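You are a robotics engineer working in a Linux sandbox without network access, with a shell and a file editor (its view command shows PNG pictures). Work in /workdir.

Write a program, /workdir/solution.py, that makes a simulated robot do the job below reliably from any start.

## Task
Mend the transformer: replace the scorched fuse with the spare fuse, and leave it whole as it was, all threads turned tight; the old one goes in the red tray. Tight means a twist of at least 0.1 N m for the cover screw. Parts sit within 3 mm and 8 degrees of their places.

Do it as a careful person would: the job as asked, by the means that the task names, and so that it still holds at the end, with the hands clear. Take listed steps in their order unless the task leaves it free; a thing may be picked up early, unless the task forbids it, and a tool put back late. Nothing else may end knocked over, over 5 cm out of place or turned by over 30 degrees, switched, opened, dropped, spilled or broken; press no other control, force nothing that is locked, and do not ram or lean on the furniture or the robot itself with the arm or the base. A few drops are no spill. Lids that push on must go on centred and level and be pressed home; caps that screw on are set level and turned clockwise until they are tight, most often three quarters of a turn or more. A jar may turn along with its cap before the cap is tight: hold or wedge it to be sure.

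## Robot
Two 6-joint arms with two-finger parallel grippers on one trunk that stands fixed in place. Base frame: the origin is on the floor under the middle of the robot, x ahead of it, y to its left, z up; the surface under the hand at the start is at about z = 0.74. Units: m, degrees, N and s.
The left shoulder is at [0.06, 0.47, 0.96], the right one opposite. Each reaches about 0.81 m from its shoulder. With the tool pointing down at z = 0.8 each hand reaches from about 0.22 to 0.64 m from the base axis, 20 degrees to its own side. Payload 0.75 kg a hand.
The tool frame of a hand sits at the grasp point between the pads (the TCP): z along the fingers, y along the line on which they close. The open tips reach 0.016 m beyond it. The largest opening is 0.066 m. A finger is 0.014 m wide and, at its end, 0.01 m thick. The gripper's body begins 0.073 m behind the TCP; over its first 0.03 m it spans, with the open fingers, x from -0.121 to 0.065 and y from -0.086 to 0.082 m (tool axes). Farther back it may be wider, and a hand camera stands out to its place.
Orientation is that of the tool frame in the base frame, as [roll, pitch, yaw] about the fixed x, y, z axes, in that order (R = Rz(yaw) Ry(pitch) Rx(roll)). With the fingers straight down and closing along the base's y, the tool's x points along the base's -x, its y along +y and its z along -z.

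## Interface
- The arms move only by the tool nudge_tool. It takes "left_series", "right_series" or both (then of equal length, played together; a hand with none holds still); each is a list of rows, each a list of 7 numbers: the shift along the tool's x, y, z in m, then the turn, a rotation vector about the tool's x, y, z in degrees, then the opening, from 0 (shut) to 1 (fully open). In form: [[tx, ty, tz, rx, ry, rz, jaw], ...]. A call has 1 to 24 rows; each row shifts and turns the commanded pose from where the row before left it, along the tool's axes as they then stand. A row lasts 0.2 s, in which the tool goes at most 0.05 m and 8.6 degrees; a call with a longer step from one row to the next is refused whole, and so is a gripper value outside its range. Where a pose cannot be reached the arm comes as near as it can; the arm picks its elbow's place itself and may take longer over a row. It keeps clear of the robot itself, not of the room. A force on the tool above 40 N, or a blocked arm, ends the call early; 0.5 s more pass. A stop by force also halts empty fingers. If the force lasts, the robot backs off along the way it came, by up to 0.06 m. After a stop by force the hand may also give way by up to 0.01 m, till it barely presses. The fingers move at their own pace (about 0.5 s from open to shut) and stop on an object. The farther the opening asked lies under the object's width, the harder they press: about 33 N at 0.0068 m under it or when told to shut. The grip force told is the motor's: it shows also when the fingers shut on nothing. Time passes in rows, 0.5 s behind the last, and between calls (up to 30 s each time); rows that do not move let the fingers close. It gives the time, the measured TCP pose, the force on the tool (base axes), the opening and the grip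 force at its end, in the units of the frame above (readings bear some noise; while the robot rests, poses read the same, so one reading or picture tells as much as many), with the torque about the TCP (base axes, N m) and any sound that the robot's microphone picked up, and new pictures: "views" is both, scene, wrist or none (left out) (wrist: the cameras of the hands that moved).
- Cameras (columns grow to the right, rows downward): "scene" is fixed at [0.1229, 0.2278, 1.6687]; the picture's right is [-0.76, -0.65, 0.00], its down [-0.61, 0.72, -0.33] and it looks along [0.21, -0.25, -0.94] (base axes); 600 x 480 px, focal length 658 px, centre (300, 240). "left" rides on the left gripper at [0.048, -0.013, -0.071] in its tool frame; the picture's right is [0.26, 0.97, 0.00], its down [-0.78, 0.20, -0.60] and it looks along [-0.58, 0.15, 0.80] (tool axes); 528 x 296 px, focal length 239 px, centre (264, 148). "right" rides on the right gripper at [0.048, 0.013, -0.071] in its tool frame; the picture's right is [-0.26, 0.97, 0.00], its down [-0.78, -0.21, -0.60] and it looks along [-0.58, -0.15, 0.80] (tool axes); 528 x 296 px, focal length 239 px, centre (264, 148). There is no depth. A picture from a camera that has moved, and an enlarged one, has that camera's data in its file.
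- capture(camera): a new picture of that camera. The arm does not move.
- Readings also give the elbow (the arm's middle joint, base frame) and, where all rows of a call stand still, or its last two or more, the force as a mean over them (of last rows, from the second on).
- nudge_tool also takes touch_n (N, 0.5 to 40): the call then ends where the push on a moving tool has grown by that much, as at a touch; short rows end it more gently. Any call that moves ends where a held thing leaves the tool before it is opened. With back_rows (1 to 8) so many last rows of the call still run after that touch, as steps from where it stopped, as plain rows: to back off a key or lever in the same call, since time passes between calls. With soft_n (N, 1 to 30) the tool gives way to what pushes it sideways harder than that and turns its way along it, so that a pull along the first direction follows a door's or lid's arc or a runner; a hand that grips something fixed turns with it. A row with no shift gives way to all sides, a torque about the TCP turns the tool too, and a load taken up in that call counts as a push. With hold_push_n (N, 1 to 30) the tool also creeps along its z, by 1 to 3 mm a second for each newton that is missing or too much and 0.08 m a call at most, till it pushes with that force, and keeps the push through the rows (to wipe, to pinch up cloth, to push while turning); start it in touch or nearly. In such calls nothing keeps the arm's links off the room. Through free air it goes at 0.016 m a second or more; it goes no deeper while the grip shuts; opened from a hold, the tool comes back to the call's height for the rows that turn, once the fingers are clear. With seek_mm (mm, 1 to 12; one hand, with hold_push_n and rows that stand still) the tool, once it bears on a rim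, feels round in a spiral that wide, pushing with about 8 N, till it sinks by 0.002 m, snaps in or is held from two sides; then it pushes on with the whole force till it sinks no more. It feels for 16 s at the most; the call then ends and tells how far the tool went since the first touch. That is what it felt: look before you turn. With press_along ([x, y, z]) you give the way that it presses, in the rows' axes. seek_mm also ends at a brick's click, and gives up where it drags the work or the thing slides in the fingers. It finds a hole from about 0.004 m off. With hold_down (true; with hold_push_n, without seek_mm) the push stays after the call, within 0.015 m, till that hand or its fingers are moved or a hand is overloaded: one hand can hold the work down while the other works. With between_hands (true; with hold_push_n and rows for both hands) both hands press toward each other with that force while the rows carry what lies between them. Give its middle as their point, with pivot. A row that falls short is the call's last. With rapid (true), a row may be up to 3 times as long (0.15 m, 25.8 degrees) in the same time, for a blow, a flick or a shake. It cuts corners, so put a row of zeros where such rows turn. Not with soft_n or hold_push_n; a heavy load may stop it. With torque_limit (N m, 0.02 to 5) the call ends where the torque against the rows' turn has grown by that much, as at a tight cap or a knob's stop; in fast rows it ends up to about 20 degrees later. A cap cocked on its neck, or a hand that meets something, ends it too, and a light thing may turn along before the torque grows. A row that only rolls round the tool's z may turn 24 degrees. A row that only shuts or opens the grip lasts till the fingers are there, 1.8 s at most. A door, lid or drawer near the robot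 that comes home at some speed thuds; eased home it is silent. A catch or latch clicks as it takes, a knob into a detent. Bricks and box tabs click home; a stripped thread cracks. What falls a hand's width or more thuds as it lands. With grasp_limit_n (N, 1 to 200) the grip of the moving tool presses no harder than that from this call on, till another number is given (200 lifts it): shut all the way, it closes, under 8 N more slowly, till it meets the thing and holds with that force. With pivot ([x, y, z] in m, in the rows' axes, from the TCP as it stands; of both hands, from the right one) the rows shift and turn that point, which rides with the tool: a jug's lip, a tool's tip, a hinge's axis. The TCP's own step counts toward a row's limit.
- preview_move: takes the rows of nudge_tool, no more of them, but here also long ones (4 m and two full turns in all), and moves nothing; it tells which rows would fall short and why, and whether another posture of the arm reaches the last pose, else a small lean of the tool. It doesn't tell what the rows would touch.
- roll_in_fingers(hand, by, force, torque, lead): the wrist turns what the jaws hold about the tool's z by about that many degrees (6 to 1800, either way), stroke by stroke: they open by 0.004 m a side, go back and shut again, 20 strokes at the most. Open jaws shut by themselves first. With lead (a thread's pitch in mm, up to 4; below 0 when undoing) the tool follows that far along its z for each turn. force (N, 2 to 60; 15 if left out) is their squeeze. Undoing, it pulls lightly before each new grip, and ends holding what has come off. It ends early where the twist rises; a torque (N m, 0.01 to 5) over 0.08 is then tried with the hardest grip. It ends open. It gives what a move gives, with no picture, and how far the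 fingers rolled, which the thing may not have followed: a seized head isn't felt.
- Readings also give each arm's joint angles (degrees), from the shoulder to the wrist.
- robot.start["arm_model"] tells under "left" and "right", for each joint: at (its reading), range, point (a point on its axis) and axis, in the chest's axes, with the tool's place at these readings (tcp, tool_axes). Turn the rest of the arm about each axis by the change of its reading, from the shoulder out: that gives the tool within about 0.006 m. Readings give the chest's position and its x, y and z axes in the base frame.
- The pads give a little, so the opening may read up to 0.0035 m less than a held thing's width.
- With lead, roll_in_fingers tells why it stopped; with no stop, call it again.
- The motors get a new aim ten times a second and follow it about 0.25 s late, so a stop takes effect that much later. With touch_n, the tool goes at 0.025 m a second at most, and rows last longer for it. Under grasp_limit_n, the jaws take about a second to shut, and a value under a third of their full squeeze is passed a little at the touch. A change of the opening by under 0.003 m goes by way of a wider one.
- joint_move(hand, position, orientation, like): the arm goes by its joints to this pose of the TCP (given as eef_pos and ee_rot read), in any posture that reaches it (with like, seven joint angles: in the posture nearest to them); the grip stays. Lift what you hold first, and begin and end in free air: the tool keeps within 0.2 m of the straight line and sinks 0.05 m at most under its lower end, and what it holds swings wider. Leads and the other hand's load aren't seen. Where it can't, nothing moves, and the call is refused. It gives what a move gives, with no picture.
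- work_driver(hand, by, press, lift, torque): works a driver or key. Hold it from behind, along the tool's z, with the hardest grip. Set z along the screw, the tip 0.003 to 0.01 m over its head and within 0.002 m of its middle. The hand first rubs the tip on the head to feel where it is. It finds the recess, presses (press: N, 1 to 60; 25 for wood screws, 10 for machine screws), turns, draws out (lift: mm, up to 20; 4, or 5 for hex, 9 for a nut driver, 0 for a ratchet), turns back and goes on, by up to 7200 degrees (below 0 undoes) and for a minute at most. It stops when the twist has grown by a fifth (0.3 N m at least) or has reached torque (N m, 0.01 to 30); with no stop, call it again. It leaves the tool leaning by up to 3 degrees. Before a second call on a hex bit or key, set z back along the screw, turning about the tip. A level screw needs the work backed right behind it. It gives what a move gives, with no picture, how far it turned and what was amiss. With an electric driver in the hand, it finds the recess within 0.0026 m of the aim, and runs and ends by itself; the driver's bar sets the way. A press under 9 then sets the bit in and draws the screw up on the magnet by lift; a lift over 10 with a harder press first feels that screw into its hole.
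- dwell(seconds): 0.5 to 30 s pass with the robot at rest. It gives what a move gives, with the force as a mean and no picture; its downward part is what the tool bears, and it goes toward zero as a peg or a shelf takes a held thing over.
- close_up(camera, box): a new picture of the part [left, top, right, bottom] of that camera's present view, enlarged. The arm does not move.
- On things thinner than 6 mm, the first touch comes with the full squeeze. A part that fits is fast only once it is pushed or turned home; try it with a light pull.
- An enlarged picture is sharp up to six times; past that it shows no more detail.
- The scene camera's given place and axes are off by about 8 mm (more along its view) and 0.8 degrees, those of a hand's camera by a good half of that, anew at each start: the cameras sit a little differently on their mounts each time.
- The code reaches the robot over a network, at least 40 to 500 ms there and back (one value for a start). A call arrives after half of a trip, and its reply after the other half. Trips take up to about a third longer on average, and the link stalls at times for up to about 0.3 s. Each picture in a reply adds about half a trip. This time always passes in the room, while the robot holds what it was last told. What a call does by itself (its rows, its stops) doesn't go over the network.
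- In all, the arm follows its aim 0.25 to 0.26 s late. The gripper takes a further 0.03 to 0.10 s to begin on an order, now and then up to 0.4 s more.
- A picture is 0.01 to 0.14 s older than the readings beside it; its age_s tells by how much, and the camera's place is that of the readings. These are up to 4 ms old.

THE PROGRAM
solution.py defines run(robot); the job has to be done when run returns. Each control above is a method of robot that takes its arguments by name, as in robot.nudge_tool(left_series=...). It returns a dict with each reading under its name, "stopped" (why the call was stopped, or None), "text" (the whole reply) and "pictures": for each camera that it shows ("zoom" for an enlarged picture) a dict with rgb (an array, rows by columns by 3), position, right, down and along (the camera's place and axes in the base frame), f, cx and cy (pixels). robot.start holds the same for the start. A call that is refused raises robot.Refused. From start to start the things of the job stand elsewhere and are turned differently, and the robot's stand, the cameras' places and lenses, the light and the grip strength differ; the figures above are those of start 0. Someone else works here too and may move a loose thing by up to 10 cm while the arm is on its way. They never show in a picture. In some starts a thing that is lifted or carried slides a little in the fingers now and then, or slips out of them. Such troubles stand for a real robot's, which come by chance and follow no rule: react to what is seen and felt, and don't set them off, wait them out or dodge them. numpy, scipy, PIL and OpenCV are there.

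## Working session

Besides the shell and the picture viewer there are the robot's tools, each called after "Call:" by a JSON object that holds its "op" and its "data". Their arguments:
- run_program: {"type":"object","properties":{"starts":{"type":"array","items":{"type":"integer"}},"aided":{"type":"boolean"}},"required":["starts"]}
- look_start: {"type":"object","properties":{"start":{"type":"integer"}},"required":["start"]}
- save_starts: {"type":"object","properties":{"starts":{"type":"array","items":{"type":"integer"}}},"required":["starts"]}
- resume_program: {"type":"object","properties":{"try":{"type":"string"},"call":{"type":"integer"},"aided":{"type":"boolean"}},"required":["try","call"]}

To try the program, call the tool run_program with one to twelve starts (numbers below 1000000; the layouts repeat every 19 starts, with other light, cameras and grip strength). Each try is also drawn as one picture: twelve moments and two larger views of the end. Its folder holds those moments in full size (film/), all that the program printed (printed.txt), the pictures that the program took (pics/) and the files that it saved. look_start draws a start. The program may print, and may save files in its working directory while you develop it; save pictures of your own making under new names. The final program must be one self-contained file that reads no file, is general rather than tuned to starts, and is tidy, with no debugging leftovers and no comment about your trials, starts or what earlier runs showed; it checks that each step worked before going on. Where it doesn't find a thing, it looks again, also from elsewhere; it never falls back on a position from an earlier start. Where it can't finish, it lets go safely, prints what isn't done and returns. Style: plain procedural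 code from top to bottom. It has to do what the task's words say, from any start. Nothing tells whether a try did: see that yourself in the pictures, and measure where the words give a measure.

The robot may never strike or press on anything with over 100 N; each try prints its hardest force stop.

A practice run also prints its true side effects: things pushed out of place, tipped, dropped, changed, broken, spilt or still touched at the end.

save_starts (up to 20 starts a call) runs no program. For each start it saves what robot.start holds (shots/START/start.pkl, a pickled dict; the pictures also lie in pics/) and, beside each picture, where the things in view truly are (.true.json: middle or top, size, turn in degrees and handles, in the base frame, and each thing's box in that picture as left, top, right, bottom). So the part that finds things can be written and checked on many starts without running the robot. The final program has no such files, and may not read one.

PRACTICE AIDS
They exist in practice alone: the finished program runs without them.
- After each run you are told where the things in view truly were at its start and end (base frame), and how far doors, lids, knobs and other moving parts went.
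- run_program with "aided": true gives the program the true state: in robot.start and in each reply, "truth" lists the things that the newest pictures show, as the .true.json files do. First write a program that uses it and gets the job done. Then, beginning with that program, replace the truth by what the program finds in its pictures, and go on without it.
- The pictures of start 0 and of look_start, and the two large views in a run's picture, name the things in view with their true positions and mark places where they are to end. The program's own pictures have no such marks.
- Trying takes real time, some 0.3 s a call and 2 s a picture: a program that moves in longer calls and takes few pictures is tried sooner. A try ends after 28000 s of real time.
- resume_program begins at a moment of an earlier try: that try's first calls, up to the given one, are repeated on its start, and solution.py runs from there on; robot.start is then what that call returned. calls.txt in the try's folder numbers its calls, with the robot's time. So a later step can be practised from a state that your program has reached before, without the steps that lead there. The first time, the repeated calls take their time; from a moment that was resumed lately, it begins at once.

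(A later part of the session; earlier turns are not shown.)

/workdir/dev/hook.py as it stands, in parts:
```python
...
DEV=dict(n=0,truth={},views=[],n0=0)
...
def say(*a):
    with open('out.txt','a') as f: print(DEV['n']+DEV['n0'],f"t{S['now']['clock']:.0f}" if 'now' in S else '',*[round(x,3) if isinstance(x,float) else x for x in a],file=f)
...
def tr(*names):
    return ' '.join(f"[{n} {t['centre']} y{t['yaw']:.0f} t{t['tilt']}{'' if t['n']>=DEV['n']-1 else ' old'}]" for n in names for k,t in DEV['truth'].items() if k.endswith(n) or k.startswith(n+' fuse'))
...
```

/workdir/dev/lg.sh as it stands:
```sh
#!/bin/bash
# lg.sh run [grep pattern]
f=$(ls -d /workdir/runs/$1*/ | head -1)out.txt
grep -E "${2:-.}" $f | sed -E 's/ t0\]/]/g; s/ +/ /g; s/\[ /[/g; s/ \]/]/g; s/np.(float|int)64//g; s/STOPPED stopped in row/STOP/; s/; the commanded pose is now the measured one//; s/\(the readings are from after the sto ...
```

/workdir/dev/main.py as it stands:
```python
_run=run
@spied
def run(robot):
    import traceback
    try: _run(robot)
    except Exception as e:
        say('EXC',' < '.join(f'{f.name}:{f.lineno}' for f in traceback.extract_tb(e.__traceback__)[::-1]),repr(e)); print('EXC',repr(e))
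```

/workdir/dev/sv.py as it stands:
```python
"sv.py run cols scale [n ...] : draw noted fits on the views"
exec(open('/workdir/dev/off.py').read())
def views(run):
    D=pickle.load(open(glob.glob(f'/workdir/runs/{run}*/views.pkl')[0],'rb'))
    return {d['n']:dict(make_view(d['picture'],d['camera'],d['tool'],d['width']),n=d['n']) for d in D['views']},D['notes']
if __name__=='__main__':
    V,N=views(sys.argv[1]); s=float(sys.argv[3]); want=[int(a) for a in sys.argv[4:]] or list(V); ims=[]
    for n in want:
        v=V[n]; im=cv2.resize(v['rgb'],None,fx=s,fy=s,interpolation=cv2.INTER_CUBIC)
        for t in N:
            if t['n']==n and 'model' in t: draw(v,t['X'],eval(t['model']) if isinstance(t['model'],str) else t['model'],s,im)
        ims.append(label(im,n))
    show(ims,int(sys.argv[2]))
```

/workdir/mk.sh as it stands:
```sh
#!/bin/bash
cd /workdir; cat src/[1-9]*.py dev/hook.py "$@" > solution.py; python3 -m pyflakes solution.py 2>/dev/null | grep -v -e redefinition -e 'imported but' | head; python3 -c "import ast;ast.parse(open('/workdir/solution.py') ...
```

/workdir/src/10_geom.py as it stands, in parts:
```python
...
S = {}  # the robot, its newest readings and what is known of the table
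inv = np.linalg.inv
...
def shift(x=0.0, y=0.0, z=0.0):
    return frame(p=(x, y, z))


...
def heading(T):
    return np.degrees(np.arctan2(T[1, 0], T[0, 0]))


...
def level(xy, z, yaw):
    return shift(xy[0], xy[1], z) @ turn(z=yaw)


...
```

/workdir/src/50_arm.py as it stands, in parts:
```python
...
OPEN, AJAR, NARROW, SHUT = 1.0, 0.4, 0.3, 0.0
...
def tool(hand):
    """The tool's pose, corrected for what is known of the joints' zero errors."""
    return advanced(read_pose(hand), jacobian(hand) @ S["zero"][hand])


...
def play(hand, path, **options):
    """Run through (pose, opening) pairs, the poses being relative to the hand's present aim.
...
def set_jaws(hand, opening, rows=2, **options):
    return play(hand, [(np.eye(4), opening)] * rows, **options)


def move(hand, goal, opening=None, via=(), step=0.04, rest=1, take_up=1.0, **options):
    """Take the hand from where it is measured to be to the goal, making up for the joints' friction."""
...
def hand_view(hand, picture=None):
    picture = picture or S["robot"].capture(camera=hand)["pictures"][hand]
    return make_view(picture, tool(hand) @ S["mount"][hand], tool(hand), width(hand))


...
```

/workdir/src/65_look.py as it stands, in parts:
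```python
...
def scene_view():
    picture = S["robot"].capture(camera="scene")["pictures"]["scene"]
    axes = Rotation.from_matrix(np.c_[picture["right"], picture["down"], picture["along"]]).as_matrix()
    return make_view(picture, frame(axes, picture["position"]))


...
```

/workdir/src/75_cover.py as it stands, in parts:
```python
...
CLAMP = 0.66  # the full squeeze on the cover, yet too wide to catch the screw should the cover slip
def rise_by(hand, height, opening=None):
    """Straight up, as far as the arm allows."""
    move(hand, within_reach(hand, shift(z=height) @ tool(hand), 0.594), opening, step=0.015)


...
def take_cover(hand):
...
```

View /workdir/tmp/v.png

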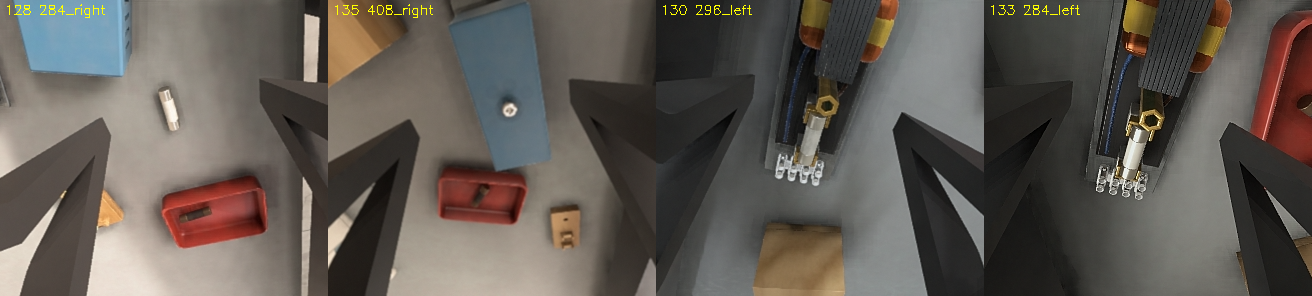

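```bash
cd /workdir && rm -rf tmp/src_058 && cp -r src tmp/src_058 && cp solution.py tmp/solution_058.py && ./mk.sh dev/main.py && ls runs/058_start124/pics | grep png | awk -F_ '$1<140' | tail -30 | tr '\n' ' '; grep -n -E 'joint_move|dwell' runs/058_start124/calls.txt | head -3
```

```text
026_zoom.png 029_right.png 031_right.png 032_zoom.png 037_right.png 038_zoom.png 047_right.png 048_zoom.png 056_right.png 057_zoom.png 068_right.png 069_zoom.png 074_right.png 076_right.png 077_zoom.png 080_right.png 082_right.png 083_zoom.png 088_right.png 089_zoom.png 096_right.png 097_zoom.png 106_right.png 107_zoom.png 116_right.png 117_zoom.png 124_right.png 125_zoom.png 132_right.png 133_zoom.png 
```

Call:
{"op": "run_program", "data": {"starts": [124,136,137,138,139,140,141,142,143,144,145,146], "aided": true}}

```text
start 124: the program ran to its end; ended at 740 s after 446 calls; force stops 0; side effects: none; picture: runs/059_start124/film.png
truly, at the start (base frame, m): transformer base middle [0.283, -0.21, 0.768], turned -112.0 degrees; blue transformer cover middle [0.288, -0.197, 0.772], turned -112.0 degrees; spare fuse middle [0.244, -0.001, 0.764], turned -100.0 degrees; cover screw middle [0.288, -0.197, 0.796], turned -112.0 degrees; red tray top [0.347, -0.044, 0.744], turned -88.0 degrees; orange screwdriver middle [0.295, -0.407, 0.85], turned -113.0 degrees; wooden fuse rest middle [0.242, -0.019, 0.751], turned -100.0 degrees; red tray middle [0.347, -0.044, 0.752], turned -88.0 degrees; wooden tool stand middle [0.297, -0.402, 0.773], turned -107.0 degrees; transformer leaflet middle [0.599, -0.066, 0.873], turned -98.0 degrees
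truly, at the end (base frame, m): transformer base middle [0.284, -0.209, 0.768], turned -112.0 degrees; blue transformer cover middle [0.29, -0.196, 0.772], turned -112.0 degrees; spare fuse middle [0.276, -0.229, 0.772], turned -112.0 degrees; cover screw middle [0.29, -0.196, 0.796], turned -19.0 degrees; scorched fuse middle [0.35, -0.042, 0.749], turned -125.0 degrees; red tray top [0.347, -0.044, 0.744], turned -88.0 degrees; orange screwdriver middle [0.295, -0.407, 0.85], turned -113.0 degrees; wooden tool stand middle [0.297, -0.402, 0.773], turned -107.0 degrees; brown mailer right inner wall middle [0.295, 0.631, 0.741], turned to 0.0 degrees (shut 90.0, open 0.0); brown mailer right wall top middle [0.295, 0.67, 0.741], turned to 0.0 degrees (shut 90.0, open 0.0)
truly, parts that move: brown mailer right inner wall turns from 90 (shut) to 0 (open) degrees: 0 at the start, 0 to 0 on the way, 0 at the end; brown mailer right wall top turns from 90 (shut) to 0 (open) degrees: 0 at the start, 0 to 0 on the way, 0 at the end
bin_old_fuse: the scorched slipped out of the fingers

start 136: the program ran to its end; ended at 760 s after 409 calls; force stops 0; side effects: none; picture: runs/059_start136/film.png
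truly, at the start (base frame, m): transformer base middle [0.349, -0.131, 0.768], turned -126.0 degrees; blue transformer cover middle [0.357, -0.12, 0.772], turned -126.0 degrees; spare fuse middle [0.291, 0.144, 0.764], turned -82.0 degrees; cover screw middle [0.357, -0.12, 0.796], turned -126.0 degrees; red tray top [0.392, 0.099, 0.744], turned -172.0 degrees; orange screwdriver middle [0.461, -0.311, 0.85], turned -128.0 degrees; wooden tool stand middle [0.465, -0.307, 0.773], turned -122.0 degrees; red tray middle [0.392, 0.099, 0.752], turned -172.0 degrees; wooden fuse rest middle [0.294, 0.127, 0.751], turned -82.0 degrees; transformer leaflet middle [0.66, -0.127, 0.873], turned -97.0 degrees
truly, at the end (base frame, m): transformer base middle [0.332, -0.145, 0.768], turned -129.0 degrees; blue transformer cover middle [0.341, -0.134, 0.772], turned -129.0 degrees; spare fuse middle [0.317, -0.163, 0.772], turned -129.0 degrees; cover screw middle [0.341, -0.134, 0.796], turned -51.0 degrees; scorched fuse middle [0.402, 0.1, 0.749], turned -154.0 degrees; red tray top [0.39, 0.101, 0.744], turned -173.0 degrees; orange screwdriver middle [0.461, -0.311, 0.85], turned -128.0 degrees; wooden tool stand middle [0.465, -0.307, 0.773], turned -122.0 degrees; wooden fuse rest middle [0.294, 0.127, 0.751], turned -82.0 degrees; red tray middle [0.39, 0.101, 0.752], turned -173.0 degrees

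start 137: the program ran to its end; ended at 755 s after 433 calls; force stops 0; side effects: none; picture: runs/059_start137/film.png
truly, at the start (base frame, m): transformer base middle [0.333, -0.075, 0.768], turned -119.0 degrees; blue transformer cover middle [0.34, -0.063, 0.772], turned -119.0 degrees; spare fuse middle [0.277, 0.166, 0.764], turned -92.0 degrees; cover screw middle [0.34, -0.063, 0.796], turned -119.0 degrees; red tray top [0.44, 0.13, 0.744], turned -90.0 degrees; orange screwdriver middle [0.452, -0.318, 0.85], turned -123.0 degrees; wooden fuse rest middle [0.277, 0.148, 0.751], turned -92.0 degrees; wooden tool stand middle [0.455, -0.314, 0.773], turned -117.0 degrees; red tray middle [0.44, 0.13, 0.752], turned -90.0 degrees
truly, at the end (base frame, m): transformer base middle [0.326, -0.076, 0.768], turned -122.0 degrees; blue transformer cover middle [0.333, -0.065, 0.772], turned -122.0 degrees; spare fuse middle [0.314, -0.095, 0.772], turned 58.0 degrees; cover screw middle [0.333, -0.064, 0.796], turned -49.0 degrees; scorched fuse middle [0.45, 0.119, 0.749], turned -127.0 degrees; red tray top [0.44, 0.13, 0.744], turned -90.0 degrees; orange screwdriver middle [0.452, -0.318, 0.85], turned -123.0 degrees; wooden tool stand middle [0.455, -0.314, 0.773], turned -117.0 degrees; wooden fuse rest middle [0.277, 0.148, 0.751], turned -92.0 degrees; red tray middle [0.44, 0.13, 0.752], turned -90.0 degrees

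start 138: the program ran to its end; ended at 780 s after 450 calls; force stops 0; side effects: none; picture: runs/059_start138/film.png
truly, at the start (base frame, m): transformer base middle [0.529, -0.142, 0.768], turned -79.0 degrees; blue transformer cover middle [0.526, -0.128, 0.772], turned -79.0 degrees; spare fuse middle [0.369, 0.029, 0.764], turned -69.0 degrees; cover screw middle [0.526, -0.128, 0.796], turned -79.0 degrees; red tray top [0.54, 0.08, 0.744], turned -90.0 degrees; orange screwdriver middle [0.43, -0.324, 0.85], turned -134.0 degrees; wooden fuse rest middle [0.376, 0.012, 0.751], turned -69.0 degrees; wooden tool stand middle [0.433, -0.32, 0.773], turned -128.0 degrees; red tray middle [0.54, 0.08, 0.752], turned -90.0 degrees
truly, at the end (base frame, m): transformer base middle [0.529, -0.143, 0.768], turned -85.0 degrees; blue transformer cover middle [0.528, -0.13, 0.772], turned -85.0 degrees; cover screw middle [0.528, -0.129, 0.796], turned 4.0 degrees; scorched fuse middle [0.539, 0.076, 0.749], turned 143.0 degrees; red tray top [0.54, 0.08, 0.744], turned -90.0 degrees; orange screwdriver middle [0.43, -0.324, 0.85], turned -134.0 degrees; wooden tool stand middle [0.433, -0.32, 0.773], turned -128.0 degrees

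start 139: the program ran to its end; ended at 1082 s after 588 calls; force stops 0; side effects: none; picture: runs/059_start139/film.png
truly, at the start (base frame, m): transformer base middle [0.356, -0.281, 0.768], turned -75.0 degrees; blue transformer cover middle [0.353, -0.268, 0.772], turned -75.0 degrees; spare fuse middle [0.402, 0.047, 0.764], turned -105.0 degrees; cover screw middle [0.353, -0.268, 0.796], turned -75.0 degrees; red tray top [0.451, -0.096, 0.744], turned -19.0 degrees; wooden fuse rest middle [0.398, 0.03, 0.751], turned -105.0 degrees; orange screwdriver middle [0.506, -0.328, 0.85], turned -71.0 degrees; red tray middle [0.451, -0.096, 0.752], turned -19.0 degrees; wooden tool stand middle [0.504, -0.323, 0.773], turned -65.0 degrees
truly, at the end (base frame, m): transformer base middle [0.358, -0.28, 0.768], turned -79.0 degrees; blue transformer cover middle [0.355, -0.266, 0.772], turned -79.0 degrees; cover screw middle [0.355, -0.266, 0.796], turned 81.0 degrees; scorched fuse middle [0.451, -0.095, 0.749], turned -137.0 degrees; red tray top [0.451, -0.096, 0.744], turned -19.0 degrees; orange screwdriver middle [0.506, -0.328, 0.85], turned -71.0 degrees; wooden tool stand middle [0.504, -0.323, 0.773], turned -65.0 degrees; brown mailer right inner wall middle [0.395, 0.581, 0.741], turned to 0.0 degrees (shut 90.0, open 0.0); brown mailer right wall top middle [0.395, 0.62, 0.741], turned to 0.0 degrees (shut 90.0, open 0.0); brown mailer right front ear middle [0.298, 0.672, 0.741], turned to -0.0 degrees (shut 90.0, open 0.0); red tray middle [0.451, -0.096, 0.752], turned -19.0 degrees
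truly, parts that move: brown mailer right inner wall turns from 90 (shut) to 0 (open) degrees: 0 at the start, 0 to 0 on the way, 0 at the end; brown mailer right wall top turns from 90 (shut) to 0 (open) degrees: 0 at the start, 0 to 0 on the way, 0 at the end; brown mailer right front ear turns from 90 (shut) to 0 (open) degrees: -0 at the start, -0 to -0 on the way, -0 at the end
fit_spare: the fingers missed the spare fuse

start 140: the program ran to its end; ended at 799 s after 506 calls; force stops 0; side effects: none; picture: runs/059_start140/film.png
truly, at the start (base frame, m): transformer base middle [0.514, -0.155, 0.768], turned -154.0 degrees; blue transformer cover middle [0.526, -0.149, 0.772], turned -154.0 degrees; spare fuse middle [0.437, 0.012, 0.764], turned -83.0 degrees; cover screw middle [0.526, -0.149, 0.796], turned -154.0 degrees; red tray top [0.54, 0.03, 0.744], turned -90.0 degrees; orange screwdriver middle [0.41, -0.33, 0.85], turned -101.0 degrees; wooden tool stand middle [0.411, -0.325, 0.773], turned -95.0 degrees; wooden fuse rest middle [0.44, -0.005, 0.751], turned -83.0 degrees; red tray middle [0.54, 0.03, 0.752], turned -90.0 degrees
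truly, at the end (base frame, m): transformer base middle [0.513, -0.139, 0.768], turned -161.0 degrees; blue transformer cover middle [0.526, -0.135, 0.772], turned -161.0 degrees; spare fuse middle [0.491, -0.146, 0.772], turned -161.0 degrees; cover screw middle [0.526, -0.134, 0.796], turned -71.0 degrees; scorched fuse middle [0.538, 0.036, 0.749], turned -132.0 degrees; red tray top [0.54, 0.03, 0.744], turned -90.0 degrees; orange screwdriver middle [0.41, -0.33, 0.85], turned -101.0 degrees; wooden tool stand middle [0.411, -0.325, 0.773], turned -95.0 degrees
truly, parts that move: brown mailer right inner wall turns from 90 (shut) to 0 (open) degrees: 0 at the start, 0 to 0 on the way, 0 at the end

start 141: the program ran to its end; ended at 892 s after 460 calls; force stops 1, the hardest at 40 N; side effects: none; picture: runs/059_start141/film.png
truly, at the start (base frame, m): transformer base middle [0.295, -0.054, 0.768], turned -95.0 degrees; blue transformer cover middle [0.296, -0.04, 0.772], turned -95.0 degrees; spare fuse middle [0.425, 0.104, 0.764], turned -76.0 degrees; cover screw middle [0.296, -0.04, 0.796], turned -95.0 degrees; red tray top [0.412, -0.072, 0.744], turned 70.0 degrees; orange screwdriver middle [0.376, -0.316, 0.85], turned -84.0 degrees; wooden tool stand middle [0.375, -0.311, 0.773], turned -78.0 degrees; wooden fuse rest middle [0.43, 0.087, 0.751], turned -76.0 degrees; red tray middle [0.412, -0.072, 0.752], turned 70.0 degrees
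truly, at the end (base frame, m): transformer base middle [0.296, -0.06, 0.768], turned -97.0 degrees; blue transformer cover middle [0.298, -0.046, 0.772], turned -97.0 degrees; spare fuse middle [0.294, -0.084, 0.772], turned 83.0 degrees; cover screw middle [0.298, -0.046, 0.796], turned 0.0 degrees; scorched fuse middle [0.417, -0.069, 0.749], turned -131.0 degrees; red tray top [0.412, -0.072, 0.744], turned 71.0 degrees; orange screwdriver middle [0.376, -0.316, 0.85], turned -84.0 degrees; wooden tool stand middle [0.375, -0.311, 0.773], turned -78.0 degrees; wooden fuse rest middle [0.43, 0.087, 0.751], turned -76.0 degrees; red tray middle [0.412, -0.072, 0.752], turned 71.0 degrees
fit_spare: the spare is not where it was
fit_spare: the fingers missed the spare fuse

start 142: the program ran to its end; ended at 1308 s after 730 calls; force stops 1, the hardest at 40 N; side effects: none; picture: runs/059_start142/film.png
truly, at the start (base frame, m): transformer base middle [0.314, -0.186, 0.768], turned -79.0 degrees; blue transformer cover middle [0.312, -0.173, 0.772], turned -79.0 degrees; spare fuse middle [0.265, 0.098, 0.764], turned -105.0 degrees; red tray top [0.404, 0.005, 0.744], turned -35.0 degrees; red tray middle [0.404, 0.005, 0.752], turned -35.0 degrees; wooden fuse rest middle [0.261, 0.08, 0.751], turned -105.0 degrees; orange screwdriver middle [0.291, -0.383, 0.85], turned -68.0 degrees; wooden tool stand middle [0.289, -0.378, 0.773], turned -62.0 degrees; transformer leaflet middle [0.659, -0.129, 0.873], turned -82.0 degrees
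truly, at the end (base frame, m): transformer base middle [0.33, -0.194, 0.768], turned -84.0 degrees; blue transformer cover middle [0.328, -0.18, 0.772], turned -84.0 degrees; spare fuse middle [0.332, -0.218, 0.772], turned -84.0 degrees; cover screw middle [0.328, -0.18, 0.796], turned -34.0 degrees; scorched fuse middle [0.405, 0.01, 0.749], turned -124.0 degrees; red tray top [0.404, 0.005, 0.744], turned -35.0 degrees; orange screwdriver middle [0.291, -0.383, 0.85], turned -68.0 degrees; wooden tool stand middle [0.289, -0.378, 0.773], turned -62.0 degrees; wooden fuse rest middle [0.261, 0.08, 0.751], turned -105.0 degrees; cream cord switch middle [0.47, 0.6, 0.748], turned -20.0 degrees
tighten_screw: the cover screw does not get tight

start 143: the program ran to its end; ended at 867 s after 521 calls; force stops 0; side effects: none; picture: runs/059_start143/film.png
truly, at the start (base frame, m): transformer base middle [0.283, -0.21, 0.768], turned -112.0 degrees; blue transformer cover middle [0.288, -0.197, 0.772], turned -112.0 degrees; spare fuse middle [0.244, -0.001, 0.764], turned -100.0 degrees; cover screw middle [0.288, -0.197, 0.796], turned -112.0 degrees; red tray top [0.347, -0.044, 0.744], turned -88.0 degrees; orange screwdriver middle [0.295, -0.407, 0.85], turned -113.0 degrees; wooden fuse rest middle [0.242, -0.019, 0.751], turned -100.0 degrees; red tray middle [0.347, -0.044, 0.752], turned -88.0 degrees; wooden tool stand middle [0.297, -0.402, 0.773], turned -107.0 degrees; transformer leaflet middle [0.599, -0.066, 0.873], turned -98.0 degrees
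truly, at the end (base frame, m): transformer base middle [0.279, -0.213, 0.768], turned -113.0 degrees; blue transformer cover middle [0.275, -0.078, 0.774], turned -109.0 degrees; spare fuse middle [0.244, 0.006, 0.764], turned -100.0 degrees; scorched fuse middle [0.32, 0.08, 0.745], turned -80.0 degrees; red tray top [0.36, -0.041, 0.744], turned -91.0 degrees; orange screwdriver middle [0.295, -0.407, 0.85], turned -113.0 degrees; wooden tool stand middle [0.297, -0.402, 0.773], turned -107.0 degrees; brown mailer right inner wall middle [0.295, 0.631, 0.741], turned to 0.0 degrees (shut 90.0, open 0.0); brown mailer right wall top middle [0.295, 0.67, 0.741], turned to 0.0 degrees (shut 90.0, open 0.0)
truly, parts that move: brown mailer right inner wall turns from 90 (shut) to 0 (open) degrees: 0 at the start, 0 to 0 on the way, 0 at the end; brown mailer right wall top turns from 90 (shut) to 0 (open) degrees: 0 at the start, 0 to 0 on the way, 0 at the end
open_transformer: the cover cannot be put down
open_transformer: the right arm was stopped on its way: stopped in row 9 (right hand): the held thing left the tool; the commanded pose is now the measured one
bin_old_fuse: the tray is out of reach
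bin_old_fuse: the scorched is not where it was
bin_old_fuse: the tray is out of reach
bin_old_fuse: the tray is out of reach
bin_old_fuse: the scorched is not where it was
bin_old_fuse: cannot get a good look at the scorched
Not done: put the scorched fuse in the tray; fit the spare fuse; put the cover back; tighten the cover screw; leave the transformer facing as it did

start 144: the program ran to its end; ended at 730 s after 397 calls; force stops 0; side effects: none; picture: runs/059_start144/film.png
truly, at the start (base frame, m): transformer base middle [0.451, -0.101, 0.768], turned -116.0 degrees; blue transformer cover middle [0.457, -0.089, 0.772], turned -116.0 degrees; spare fuse middle [0.34, 0.084, 0.764], turned -98.0 degrees; cover screw middle [0.457, -0.089, 0.796], turned -116.0 degrees; red tray top [0.321, -0.056, 0.744], turned 91.0 degrees; orange screwdriver middle [0.464, -0.275, 0.85], turned -129.0 degrees; wooden fuse rest middle [0.339, 0.066, 0.751], turned -98.0 degrees; wooden tool stand middle [0.467, -0.271, 0.773], turned -123.0 degrees; red tray middle [0.321, -0.056, 0.752], turned 91.0 degrees; transformer leaflet middle [0.695, -0.025, 0.873], turned -73.0 degrees
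truly, at the end (base frame, m): transformer base middle [0.451, -0.104, 0.768], turned -116.0 degrees; blue transformer cover middle [0.129, -0.175, 0.073], turned 51.0 degrees; spare fuse middle [0.441, -0.124, 0.772], turned -116.0 degrees; cover screw middle [0.294, -0.157, 0.748], turned 93.0 degrees; scorched fuse middle [0.325, -0.052, 0.749], turned -120.0 degrees; red tray top [0.318, -0.055, 0.744], turned 88.0 degrees; orange screwdriver middle [0.465, -0.276, 0.85], turned -131.0 degrees; wooden tool stand middle [0.467, -0.271, 0.773], turned -123.0 degrees; wooden fuse rest middle [0.338, 0.066, 0.751], turned -98.0 degrees; red tray middle [0.318, -0.055, 0.752], turned 88.0 degrees
truly, parts that move: brown mailer right inner wall turns from 90 (shut) to 0 (open) degrees: 0 at the start, 0 to 0 on the way, 0 at the end; brown mailer right wall top turns from 90 (shut) to 0 (open) degrees: 0 at the start, 0 to 0 on the way, 0 at the end; brown mailer right outer wall turns from 90 (shut) to 0 (open) degrees: -0 at the start, -0 to -0 on the way, -0 at the end; brown mailer right front ear turns from 90 (shut) to 0 (open) degrees: -0 at the start, -0 to -0 on the way, -0 at the end
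open_transformer: the right arm was stopped on its way: stopped in row 9 (right hand): the held thing left the tool; the commanded pose is now the measured one
close_transformer: cannot find the cover
close_transformer: cannot find the cover
close_transformer: cannot find the cover
close_transformer: cannot find the cover
close_transformer: cannot find the cover
close_transformer: cannot find the cover
Not done: put the cover back; tighten the cover screw; leave the transformer facing as it did

start 145: the program ran to its end; ended at 869 s after 563 calls; force stops 1, the hardest at 40 N; side effects: none; picture: runs/059_start145/film.png
truly, at the start (base frame, m): transformer base middle [0.242, -0.225, 0.768], turned -82.0 degrees; blue transformer cover middle [0.24, -0.211, 0.772], turned -82.0 degrees; spare fuse middle [0.319, 0.141, 0.764], turned -111.0 degrees; cover screw middle [0.24, -0.211, 0.796], turned -82.0 degrees; red tray top [0.351, -0.036, 0.744], turned -117.0 degrees; orange screwdriver middle [0.404, -0.3, 0.85], turned -73.0 degrees; red tray middle [0.351, -0.036, 0.752], turned -117.0 degrees; wooden tool stand middle [0.402, -0.295, 0.773], turned -67.0 degrees; wooden fuse rest middle [0.313, 0.124, 0.751], turned -111.0 degrees; transformer leaflet middle [0.609, -0.085, 0.873], turned -93.0 degrees
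truly, at the end (base frame, m): transformer base middle [0.247, -0.212, 0.768], turned -85.0 degrees; blue transformer cover middle [0.247, -0.197, 0.772], turned -85.0 degrees; spare fuse middle [0.249, -0.234, 0.772], turned 95.0 degrees; cover screw middle [0.246, -0.198, 0.796], turned 85.0 degrees; scorched fuse middle [0.349, -0.029, 0.749], turned -128.0 degrees; red tray top [0.351, -0.036, 0.744], turned -117.0 degrees; orange screwdriver middle [0.404, -0.3, 0.85], turned -73.0 degrees; wooden tool stand middle [0.402, -0.295, 0.773], turned -67.0 degrees; wooden fuse rest middle [0.313, 0.124, 0.751], turned -111.0 degrees; cream cord switch middle [0.42, 0.6, 0.748], turned -20.0 degrees
truly, parts that move: brown mailer right inner wall turns from 90 (shut) to 0 (open) degrees: 0 at the start, 0 to 0 on the way, 0 at the end
fit_spare: the spare fuse is not held by its middle

start 146: the program ran to its end; ended at 803 s after 485 calls; force stops 2, the hardest at 52 N; side effects: none; picture: runs/059_start146/film.png
truly, at the start (base frame, m): transformer base middle [0.283, -0.315, 0.768], turned -72.0 degrees; blue transformer cover middle [0.279, -0.302, 0.772], turned -72.0 degrees; spare fuse middle [0.224, -0.074, 0.764], turned -97.0 degrees; cover screw middle [0.279, -0.302, 0.796], turned -72.0 degrees; red tray top [0.44, -0.02, 0.744], turned -90.0 degrees; red tray middle [0.44, -0.02, 0.752], turned -90.0 degrees; wooden fuse rest middle [0.223, -0.092, 0.751], turned -97.0 degrees; orange screwdriver middle [0.445, -0.488, 0.85], turned -122.0 degrees; transformer leaflet middle [0.649, -0.125, 0.873], turned -77.0 degrees; wooden tool stand middle [0.448, -0.483, 0.773], turned -116.0 degrees
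truly, at the end (base frame, m): transformer base middle [0.393, -0.32, 0.768], turned -63.0 degrees; blue transformer cover middle [0.503, -0.177, 0.767], turned 83.0 degrees; spare fuse middle [0.404, -0.341, 0.772], turned -63.0 degrees; cover screw middle [0.509, -0.231, 0.747], turned -55.0 degrees; scorched fuse middle [0.444, -0.017, 0.749], turned -129.0 degrees; red tray top [0.44, -0.02, 0.744], turned -90.0 degrees; orange screwdriver middle [0.445, -0.488, 0.85], turned -122.0 degrees; wooden tool stand middle [0.448, -0.483, 0.773], turned -116.0 degrees; brown mailer right inner wall middle [0.345, 0.581, 0.741], turned to 0.0 degrees (shut 90.0, open 0.0); cream cord switch middle [0.47, 0.5, 0.748], turned -20.0 degrees; wooden fuse rest middle [0.259, -0.086, 0.751], turned -97.0 degrees; brown mailer right wall top middle [0.345, 0.62, 0.741], turned to 0.0 degrees (shut 90.0, open 0.0); brown mailer right front ear middle [0.248, 0.672, 0.741], turned to -0.0 degrees (shut 90.0, open 0.0); brown mailer right outer wall middle [0.345, 0.66, 0.741], turned to -0.0 degrees (shut 90.0, open 0.0)
truly, parts that move: brown mailer right inner wall turns from 90 (shut) to 0 (open) degrees: 0 at the start, 0 to 0 on the way, 0 at the end; brown mailer right wall top turns from 90 (shut) to 0 (open) degrees: 0 at the start, 0 to 0 on the way, 0 at the end; brown mailer right front ear turns from 90 (shut) to 0 (open) degrees: -0 at the start, -0 to -0 on the way, -0 at the end; brown mailer right outer wall turns from 90 (shut) to 0 (open) degrees: -0 at the start, -0 to -0 on the way, -0 at the end
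close_transformer: the cover slipped out of the fingers
close_transformer: the cover slipped out of the fingers
close_transformer: the cover meets something on its way down
close_transformer: the cover slipped out of the fingers
close_transformer: the fingers missed the cover screw
close_transformer: the cover is not where it was
Not done: put the cover back; tighten the cover screw; leave the transformer facing as it did
```

```bash
cd /workdir && f(){ dev/lg.sh $1 "$2" 215 | sed -E 's/Tz=[^ ]* //; s/\[spare.*//; s/the (left|right) arm was stopped on its way: stopped in//;s/; the commanded pose is now the measured one//'; }; echo == 143; f 059_start143 'cover in hand|parking|TROUBLE|offset|released|STOP' | head -22 | cut -c1-200; echo == 144; f 059_start144 'cover in hand|parking|TROUBLE|offset|released|STOP' | head -8 | cut -c1-200; echo == 146;  f 059_start146 'cover in hand|TROUBLE|released|STOP|MARK close' | awk '/MARK close/{f=1} f' | head -24 | cut -c1-200
```

```text
== 143
136 t228 cover in hand 1.0 [.1 -. . -.1 .1 .] F=[1.6, 1.4, 3.9] w=53.6 [cover [.287, -.199, .772] y-113]
139 t231 cover in hand 1.0 [-. . -. . .1 -.] F=[1.4, 1.4, -7.8] w=53.6 [cover [.288, -.2, .842] y-113 t1]
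139 t231 parking .002 371
141 t236 cover in hand .991 [-. -.3 -. -.3 . -.] F=[-8.6, -19.5, -1.8] w=53.6 [cover [.268, .084, .845] y170 t1]
145 t240 cover in hand .991 [. -. . .1 -. .] F=[2.2, 4.0, 2.1] w=53.6 [cover [.265, .084, .827] y173 t2]
147 t243 cover in hand .991 [-. -. . -. . -.] F=[-2.4, -7.8, 1.6] w=53.6 [cover [.261, .073, .783] y173 t2]
149 t245 cover in hand .991 [-. -. -. .1 -. .] F=[.6, 2.3, -5.0] w=53.6 [cover [.264, .082, .79] y173 t1]
152 t249 cover in hand .991 [. . -. -. . .] F=[-.8, -2.7, 2.5] w=53.6 [cover [.264, .089, .775] y173 t2]
152 t249 offset [-.5 8.7 7.2 2.4 -.4 .4] F=[-.8, -2.7, 2.5] w=53.6 
155 t255 cover in hand 1.0 [. .3 -. .1 -.1 .1] F=[1.3, .2, 3.8] w=53.6 [cover [.288, -.202, .842] y-111]
160 t260 cover in hand .991 [. -. . .1 -. -.] F=[-.1, 1.4, 3.5] w=53.6 [cover [.287, -.198, .817] y-113]
162 t261 cover in hand 1.0 [. . -. -. . -.] F=[1.1, .2, 2.3] w=53.6 [cover [.287, -.2, .803] y-112]
164 t263 cover in hand .991 [.1 . -. -.1 -. -.] F=[.3, -1.2, 2.8] w=53.6 [cover [.286, -.198, .79] y-113]
167 t267 cover in hand 1.0 [. . -. -.1 -. .] F=[1.2, .5, 7.6] w=53.6 [cover [.286, -.197, .773] y-113]
167 t267 offset [.7 1.6 .1 -.2 . -.2] F=[1.2, .5, 7.6] w=53.6 
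170 t270 released [cover [.286, -.197, .772] y-113] [base [.281, -.211, .768] y-113] [screw [.286, -.198, .802] y-4]
170 t270 TROUBLE open_transformer the cover cannot be put down [cover [.286, -.197, .772] y-113] [base [.281, -.211, .768] y-113] [screw [.286, -.198, .802] y-4] 
261 t408 cover in hand 1.0 [-. -.1 .1 .2 -. .1] F=[-3.0, -1.6, 2.5] w=53.8 [cover [.288, -.195, .773] y-113]
264 t411 cover in hand 1.0 [-.1 -. . .1 .1 .] F=[.5, 1.3, -8.0] w=53.8 [cover [.291, -.195, .844] y-113 t1]
264 t411 parking .002 373
265 t414 STOP 9 (right hand): the held thing left the tool
265 t414 TROUBLE open_transformer  row 9 (right hand): the held thing left the tool [cover [.275, -.078, .774] y-108 t165] [base [.282, -.209, .768] y-113] [screw [.17
== 144
129 t249 cover in hand 1.0 [-.1 -. -.2 -. -.2 -.1] F=[-2.9, -2.8, 2.8] w=53.7 [cover [.455, -.09, .773] y-117]
132 t253 cover in hand .956 [. . -. .1 -. -.] F=[2.6, 2.7, -7.3] w=53.7 [cover [.455, -.09, .836] y-117]
132 t253 parking .028 3531
133 t266 STOP 9 (right hand): the held thing left the tool
133 t266 TROUBLE open_transformer  row 9 (right hand): the held thing left the tool [cover [.129, -.175, .073] y51] [base [.449, -.102, .768] y-117] [screw [.294, -.15
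272 t500 TROUBLE close_transformer cannot find the cover [cover [.129, -.175, .073] y51] [base [.451, -.104, .768] y-116] [screw [.294, -.157, .748] y93 t180] 
297 t546 TROUBLE close_transformer cannot find the cover [cover [.129, -.175, .073] y51] [base [.451, -.104, .768] y-116] [screw [.294, -.157, .748] y93 t180] 
322 t592 TROUBLE close_transformer cannot find the cover [cover [.129, -.175, .073] y51] [base [.451, -.104, .768] y-116] [screw [.294, -.157, .748] y93 t180] 
== 146
273 t451 MARK close_transformer
295 t480 cover in hand 1.0 [-.1 . . . .1 .] F=[-1.2, -.2, 4.9] w=53.6 [cover [.385, -.302, .768] y-70]
296 t482 TROUBLE close_transformer the cover slipped out of the fingers [cover [.385, -.3, .769] y-69 t1] [base [.286, -.321, .768] y-71] [screw [.385, -.3, .792] y48 t1] 
297 t483 STOP 2 (right hand): the held thing left the tool
324 t514 cover in hand 1.0 [. . . .2 .1 -.2] F=[-2.8, -.3, 4.8] w=53.8 [cover [.385, -.3, .768] y-69]
327 t518 cover in hand .974 [.1 -. .1 -.1 .1 .] F=[.2, 1.0, -7.9] w=53.8 [cover [.384, -.3, .835] y-69 t1]
328 t520 TROUBLE close_transformer the cover slipped out of the fingers [cover [.329, -.287, .773] y-72 t105] [base [.286, -.321, .768] y-72] [screw [.413, -.28, .744] y-73 t75] 
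329 t521 STOP 1 (right hand): the held thing left the tool
342 t535 cover in hand .724 [-. -2. -6.4 -1.1 .5 .3] F=[2.5, .8, 5.7] w=52.3 [cover [.322, -.289, .774] y-72 t108]
345 t540 cover in hand .684 [.8 -.1 -. .3 -.2 -.1] F=[1.2, .5, -15.9] w=52.3 [cover [.317, -.291, .837] y-71 t108]
347 t551 cover in hand .702 [. . .1 .1 .2 -.1] F=[.6, .3, -2.7] w=52.3 [cover [.428, -.279, .852] y-71 t107]
351 t555 cover in hand .702 [. -. -.2 . -.3 .] F=[-5.7, -2.7, -5.4] w=52.3 [cover [.427, -.286, .815] y-71 t107]
353 t557 cover in hand .69 [. -. -. . . .] F=[-.6, -.1, 2.4] w=52.3 [cover [.43, -.282, .81] y-72 t106]
355 t561 cover in hand .612 [-.1 -.1 -1.5 -.2 10.5 -2.] F=[3.3, -1.0, 9.8] w=50.8 [cover [.434, -.285, .803] y-74 t111]
355 t561 TROUBLE close_transformer the cover meets something on its way down [cover [.434, -.285, .803] y-74 t111] [base [.397, -.321, .77] y-67 t4] [screw [.414, -.28, .744] y-72 t75] 
356 t564 STOP 6 (right hand): the held thing left the tool
357 t573 TROUBLE close_transformer the cover slipped out of the fingers [cover [.475, -.253, .767] y-63 t180] [base [.397, -.321, .77] y-67 t4] [screw [.415, -.28, .744] y-72 t75] 
388 t621 STOP 2 (right hand): the force on the tool passed its limit at 52 N 
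395 t631 TROUBLE close_transformer the fingers missed the cover screw [cover [.475, -.253, .767] y-63 t180] [base [.393, -.32, .768] y-63] [screw [.415, -.28, .744] y-73 t76] 
482 t797 TROUBLE close_transformer the cover is not where it was [cover [.503, -.177, .767] y83 t180] [base [.393, -.32, .768] y-63] [screw [.509, -.231, .747] y-55 t76] 
```

```bash
cd /workdir && for r in 040_start49 040_start55 047_start54 048_start61 048_start62 055_start27 057_start30 039_start39; do echo == $r; dev/lg.sh $r 'cover in hand|TROUBLE.*cover slipped|travel' 170 | grep -B2 'TROUBLE' | head -7 | sed -E 's/Tz=[^ ]* //; s/\[base.*//; s/F=\[[^]]*\]//; s/_transformer the cover slipped out of the fingers//' | grep -v '^--' | cut -c1-125; done; sed -n 325,330p runs/059_start146/calls.txt; dev/lg.sh 059_start146 travel | grep -E '^32[0-9]';  dev/lg.sh 059_start144 travel | grep -E '^13[0-3]'; dev/lg.sh 059_start143 travel | grep -E '^26[0-5]'
```

```text
== 040_start49
115 t202 travel right [.46 -.09 .85] z .845 room .025
125 t211 cover in hand .991 [-.1 -.1 -. -.9 .2 -.1]  w=53.4 [cover [.456, -.089, .773] y-117]
127 t215 TROUBLE open [cover [.456, -.09, .772] y-117] 
== 040_start55
123 t216 travel right [.27 -.06 .85] z .846 room .025
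135 t228 cover in hand .991 [-.1 -.2 .1 -.3 -. .1]  w=53.9 [cover [.276, -.061, .773] y-116]
136 t230 TROUBLE open [cover [.276, -.061, .772] y-116] 
== 047_start54
311 t431 travel left [.28 .28 .84] z .841 room .023
320 t439 cover in hand .991 [-. .1 -.1 .5 -.1 -.2]  w=53.6 [cover [.267, .269, .767] y-110]
321 t441 TROUBLE close [cover [.269, .269, .767] y-110] 
== 048_start61
122 t222 travel right [.34 -.07 .85] z .847 room .025
132 t231 cover in hand .991 [-. -.1 .2 .6 -.1 .3]  w=53.7 [cover [.342, -.059, .773] y-119]
134 t234 TROUBLE open [cover [.345, -.063, .779] y-116 t4] 
== 048_start62
285 t535 travel right [.41 -.16 .84] z .86 room .023
296 t549 cover in hand 1.0 [-. .2 .3 -.1 .4 -.]  w=53.5 [cover [.431, -.167, .768] y-79]
297 t552 TROUBLE close [cover [.436, -.166, .767] y-81] 
== 055_start27
130 t245 travel right [.3 -.04 .85] z .847 room .025
139 t255 cover in hand .991 [-.1 -.1 .2 -.6 -.1 -.2]  w=53.7 [cover [.297, -.038, .773] y-95]
141 t258 TROUBLE open [cover [.297, -.038, .772] y-95] 
== 057_start30
119 t250 travel right [.46 -.09 .85] z .846 room .025
129 t263 cover in hand .982 [-.1 -.1 . -.1 -.5 .]  w=53.6 [cover [.454, -.09, .773] y-117]
130 t265 TROUBLE open [cover [.454, -.09, .772] y-118] 
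371 t688 travel right [.32 -.23 .84] z .841 room .023
383 t703 cover in hand 1.0 [. .2 -.1 . .1 -.3]  w=53.4 [cover [.315, -.236, .768] y-104]
384 t705 TROUBLE close [cover [.315, -.234, .767] y-104] 
== 039_start39
283 t393 travel right [.3 -.14 .84] z .842 room .024
293 t402 cover in hand 1.0 [.1 -.3 -.1 .7 -.2 .1]  w=53.8 [cover [.298, -.138, .768] y-12]
295 t406 TROUBLE close [cover [.299, -.097, .769] y-16 t85] 
433 t554 cover in hand .309 [-.3 -.2 -2.6 .2 -10.7 -3.1]  w=48.2 [cover [.3, -.031, .827] y-13 t116]
434 t557 travel right [.31 -.15 .87] z .88 room .023
435 t567 TROUBLE close [cover [.305, -.161, .865] y-16 t119] 
325 516.3 s nudge_tool
326 517.8 s nudge_tool
327 517.9 s capture
328 520.0 s nudge_tool
329 520.8 s nudge_tool
330 522.7 s nudge_tool
327 t518 travel right [.28 -.3 .87] z .88 room .023
132 t253 travel right [.31 -.25 .87] z .88 room .023
264 t411 travel right [.29 .07 .86] z .88 room .023
```

```bash
cd /workdir && python3 dev/sv.py 059_start143 3 0.62 141 147 152; dev/lg.sh 059_start143 'SHORT' 250 | head -3; dev/lg.sh 053_start21 'cover in hand|parking|offset|TROUBLE|SHORT' 150 | head -12 | sed -E 's/Tz=[^ ]* //'; python3 - <<'E'
import cv2
a=cv2.imread('/workdir/tmp/v.png'); b=cv2.imread('/workdir/runs/059_start143/film/04_'+__import__('glob').glob('/workdir/runs/059_start143/film/04_*')[0].split('04_')[-1])
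print(a.shape,b.shape)
E
ls runs/059_start143/film; sed -n 1,43p src/20_models.py | grep -i -E 'cover|REST|wall'
```

```text
152 t313 cover in hand .872 [-. -.2 .1 .9 .2 .1] F=[-2.4, -3.1, 2.5] w=53.5 [cover [.299, -.174, .773] y-85]
155 t317 cover in hand .873 [-.2 . .2 .5 .1 .1] F=[.1, .7, -8.3] w=53.5 [cover [.298, -.175, .84] y-85]
155 t317 parking .033 1859
157 t324 cover in hand .982 [-.1 .1 -.1 -.7 -.3 .] F=[1.1, 1.3, 3.9] w=53.5 [cover [.292, -.354, .839] y-86 t2]
160 t328 cover in hand .982 [-.1 -.1 .1 .5 .1 -.] F=[2.1, .7, 4.3] w=53.5 [cover [.286, -.357, .81] y-86 t1]
162 t331 cover in hand .991 [-.1 -. -. -. -.1 .] F=[2.3, 1.1, 3.2] w=53.5 [cover [.285, -.358, .796] y-85 t1]
164 t333 cover in hand 1.0 [-.1 -.1 -. .1 . -.] F=[1.9, 1.3, 4.1] w=53.5 [cover [.286, -.356, .786] y-85 t1]
167 t338 cover in hand .963 [. . -. -.1 . -.] F=[1.6, 1.1, 4.2] w=53.5 [cover [.286, -.356, .774] y-85 t1]
167 t338 offset [-.5 -.9 7.2 -.1 -.1 -.2] F=[1.6, 1.1, 4.2] w=53.5 
170 t344 cover in hand .917 [-.2 . .2 .2 .1 .] F=[-3.0, -4.6, .8] w=53.5 [cover [.295, -.181, .844] y-85 t1]
175 t351 cover in hand .861 [-.1 -. . -. -. .] F=[.8, 2.5, 3.4] w=53.5 [cover [.301, -.173, .818] y-86 t1]
177 t354 cover in hand .991 [-.2 . . -.8 -.3 -.1] F=[1.4, 1.8, 2.8] w=53.5 [cover [.301, -.175, .802] y-86 t2]
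(184, 981, 3) (400, 640, 3)
00_0s.png
01_41s.png
02_84s.png
03_127s.png
04_178s.png
05_249s.png
06_352s.png
07_487s.png
08_630s.png
09_739s.png
10_787s.png
11_867s.png
# The transformer's frame: origin in the middle of the seated cover's top, x toward the terminal block.
COVER = [block(-65.5, 65.5, -27, 27, -55, 0, "blue", 1.5)]
```

View /workdir/tmp/v.png

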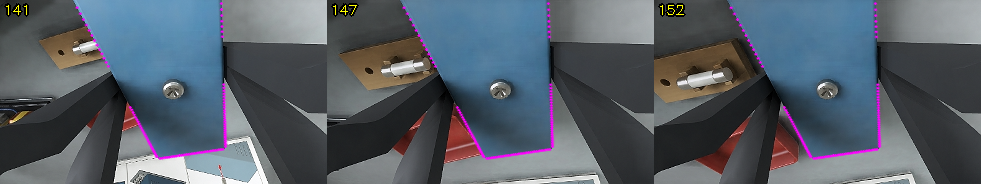

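```bash
cd /workdir && cat > dev/g12.py <<'E'
def _drops(hand):
    home=S['place']['cover'].copy()
    rng=np.random.default_rng(1)
    for k,(h,v) in enumerate([(.02,.038),(.04,.038),(.088,0.0),(.088,.015),(.088,.038),(.088,.038),(.088,.038)]):
        take_cover(hand)
        held=S['load'][hand][1]
        T=level(home[:2,3],home[2,3]+h,heading(S['place']['cover']))@inv(held)
        d=S['place']['cover'][:3,1]; d=d*np.sign(d@(home[:3,3]-S['place']['base'][:3,3])) if h>.05 else S['place']['cover'][:3,0]
        if h>.05:
            move(hand,shift(*-d*v*2.5)@T)
        else:
            move(hand,T); v=0.0
        A=tool(hand)
        path=[(inv(A)@shift(*d*v*i)@A,CLAMP if i<2 else OPEN) for i in range(1,6)]
        play(hand,path); S['load'].pop(hand); S['where']['cover']='table'
        set_jaws(hand,OPEN); rise_by(hand,0.05); hand_view(hand); scene_view()
        say('DROP',h,v,home[:2,3],tr('cover','screw'))
        t=[t for k,t in DEV['truth'].items() if k.endswith('cover')][0]
        if t['tilt']>20: return
        S['place']['cover']=level(np.array(t['centre'][:2]),home[2,3],heading(S['place']['cover']))
STEPS=STEPS[:2]+[(_drops,'drops')]
E
./mk.sh dev/g12.py dev/main.py
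```

```text
(no output)
```

Call:
{"op": "run_program", "data": {"starts": [25,19,22], "aided": true}}

```text
start 25: the program ran to its end; ended at 477 s after 287 calls; force stops 0; side effects: none; picture: runs/060_start25/film.png
truly, at the start (base frame, m): transformer base middle [0.356, -0.281, 0.768], turned -75.0 degrees; blue transformer cover middle [0.353, -0.268, 0.772], turned -75.0 degrees; spare fuse middle [0.402, 0.047, 0.764], turned -105.0 degrees; cover screw middle [0.353, -0.268, 0.796], turned -75.0 degrees; red tray top [0.451, -0.096, 0.744], turned -19.0 degrees; wooden fuse rest middle [0.398, 0.03, 0.751], turned -105.0 degrees; orange screwdriver middle [0.506, -0.328, 0.85], turned -71.0 degrees; red tray middle [0.451, -0.096, 0.752], turned -19.0 degrees; wooden tool stand middle [0.504, -0.323, 0.773], turned -65.0 degrees
truly, at the end (base frame, m): transformer base middle [0.357, -0.281, 0.768], turned -75.0 degrees; blue transformer cover middle [0.254, -0.441, 0.767], turned -102.0 degrees; spare fuse middle [0.402, 0.047, 0.764], turned -105.0 degrees; cover screw middle [0.401, -0.469, 0.748], turned -178.0 degrees; scorched fuse middle [0.363, -0.303, 0.772], turned -75.0 degrees; red tray top [0.451, -0.096, 0.744], turned -19.0 degrees; orange screwdriver middle [0.506, -0.328, 0.85], turned -71.0 degrees; wooden tool stand middle [0.504, -0.323, 0.773], turned -65.0 degrees; brown mailer right inner wall middle [0.395, 0.581, 0.741], turned to 0.0 degrees (shut 90.0, open 0.0); brown mailer right wall top middle [0.395, 0.62, 0.741], turned to 0.0 degrees (shut 90.0, open 0.0); brown mailer right front ear middle [0.298, 0.672, 0.741], turned to -0.0 degrees (shut 90.0, open 0.0); red tray middle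 [0.451, -0.096, 0.752], turned -19.0 degrees
truly, parts that move: brown mailer right inner wall turns from 90 (shut) to 0 (open) degrees: 0 at the start, 0 to 0 on the way, 0 at the end; brown mailer right wall top turns from 90 (shut) to 0 (open) degrees: 0 at the start, 0 to 0 on the way, 0 at the end; brown mailer right front ear turns from 90 (shut) to 0 (open) degrees: -0 at the start, -0 to -0 on the way, -0 at the end

start 19: the program ran to its end; ended at 380 s after 239 calls; force stops 0; side effects: none; picture: runs/060_start19/film.png
truly, at the start (base frame, m): transformer base middle [0.259, -0.012, 0.768], turned -103.0 degrees; blue transformer cover middle [0.262, 0.002, 0.772], turned -103.0 degrees; spare fuse middle [0.212, 0.216, 0.764], turned -86.0 degrees; cover screw middle [0.262, 0.002, 0.796], turned -103.0 degrees; red tray top [0.369, -0.012, 0.744], turned 95.0 degrees; orange screwdriver middle [0.416, -0.214, 0.85], turned -70.0 degrees; wooden tool stand middle [0.414, -0.21, 0.773], turned -65.0 degrees; red tray middle [0.369, -0.012, 0.752], turned 95.0 degrees; wooden fuse rest middle [0.214, 0.198, 0.751], turned -86.0 degrees; transformer leaflet middle [0.616, 0.048, 0.873], turned -91.0 degrees
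truly, at the end (base frame, m): transformer base middle [0.259, -0.014, 0.768], turned -103.0 degrees; blue transformer cover middle [0.273, 0.248, 0.767], turned -97.0 degrees; spare fuse middle [0.212, 0.216, 0.764], turned -87.0 degrees; cover screw middle [0.23, 0.267, 0.744], turned 7.0 degrees; scorched fuse middle [0.254, -0.036, 0.772], turned -103.0 degrees; red tray top [0.369, -0.012, 0.744], turned 95.0 degrees; orange screwdriver middle [0.416, -0.214, 0.85], turned -70.0 degrees; wooden fuse rest middle [0.213, 0.198, 0.751], turned -87.0 degrees; wooden tool stand middle [0.414, -0.21, 0.773], turned -65.0 degrees

start 22: the program ran to its end; ended at 380 s after 253 calls; force stops 0; side effects: none; picture: runs/060_start22/film.png
truly, at the start (base frame, m): transformer base middle [0.349, -0.131, 0.768], turned -126.0 degrees; blue transformer cover middle [0.357, -0.12, 0.772], turned -126.0 degrees; spare fuse middle [0.291, 0.144, 0.764], turned -82.0 degrees; cover screw middle [0.357, -0.12, 0.796], turned -126.0 degrees; red tray top [0.392, 0.099, 0.744], turned -173.0 degrees; orange screwdriver middle [0.461, -0.312, 0.85], turned -128.0 degrees; red tray middle [0.392, 0.099, 0.752], turned -173.0 degrees; wooden fuse rest middle [0.294, 0.127, 0.751], turned -82.0 degrees; wooden tool stand middle [0.465, -0.307, 0.773], turned -122.0 degrees; transformer leaflet middle [0.66, -0.127, 0.873], turned -97.0 degrees
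truly, at the end (base frame, m): transformer base middle [0.348, -0.13, 0.768], turned -127.0 degrees; blue transformer cover middle [0.378, -0.313, 0.767], turned -106.0 degrees; spare fuse middle [0.291, 0.144, 0.764], turned -82.0 degrees; cover screw middle [0.357, -0.24, 0.744], turned -30.0 degrees; scorched fuse middle [0.334, -0.149, 0.772], turned -127.0 degrees; red tray top [0.392, 0.099, 0.744], turned -173.0 degrees; orange screwdriver middle [0.465, -0.311, 0.85], turned -119.0 degrees; wooden tool stand middle [0.466, -0.309, 0.773], turned -120.0 degrees; wooden fuse rest middle [0.294, 0.127, 0.751], turned -82.0 degrees; red tray middle [0.392, 0.099, 0.752], turned -173.0 degrees; cream cord switch middle [0.47, 0.6, 0.748], turned -20.0 degrees
```

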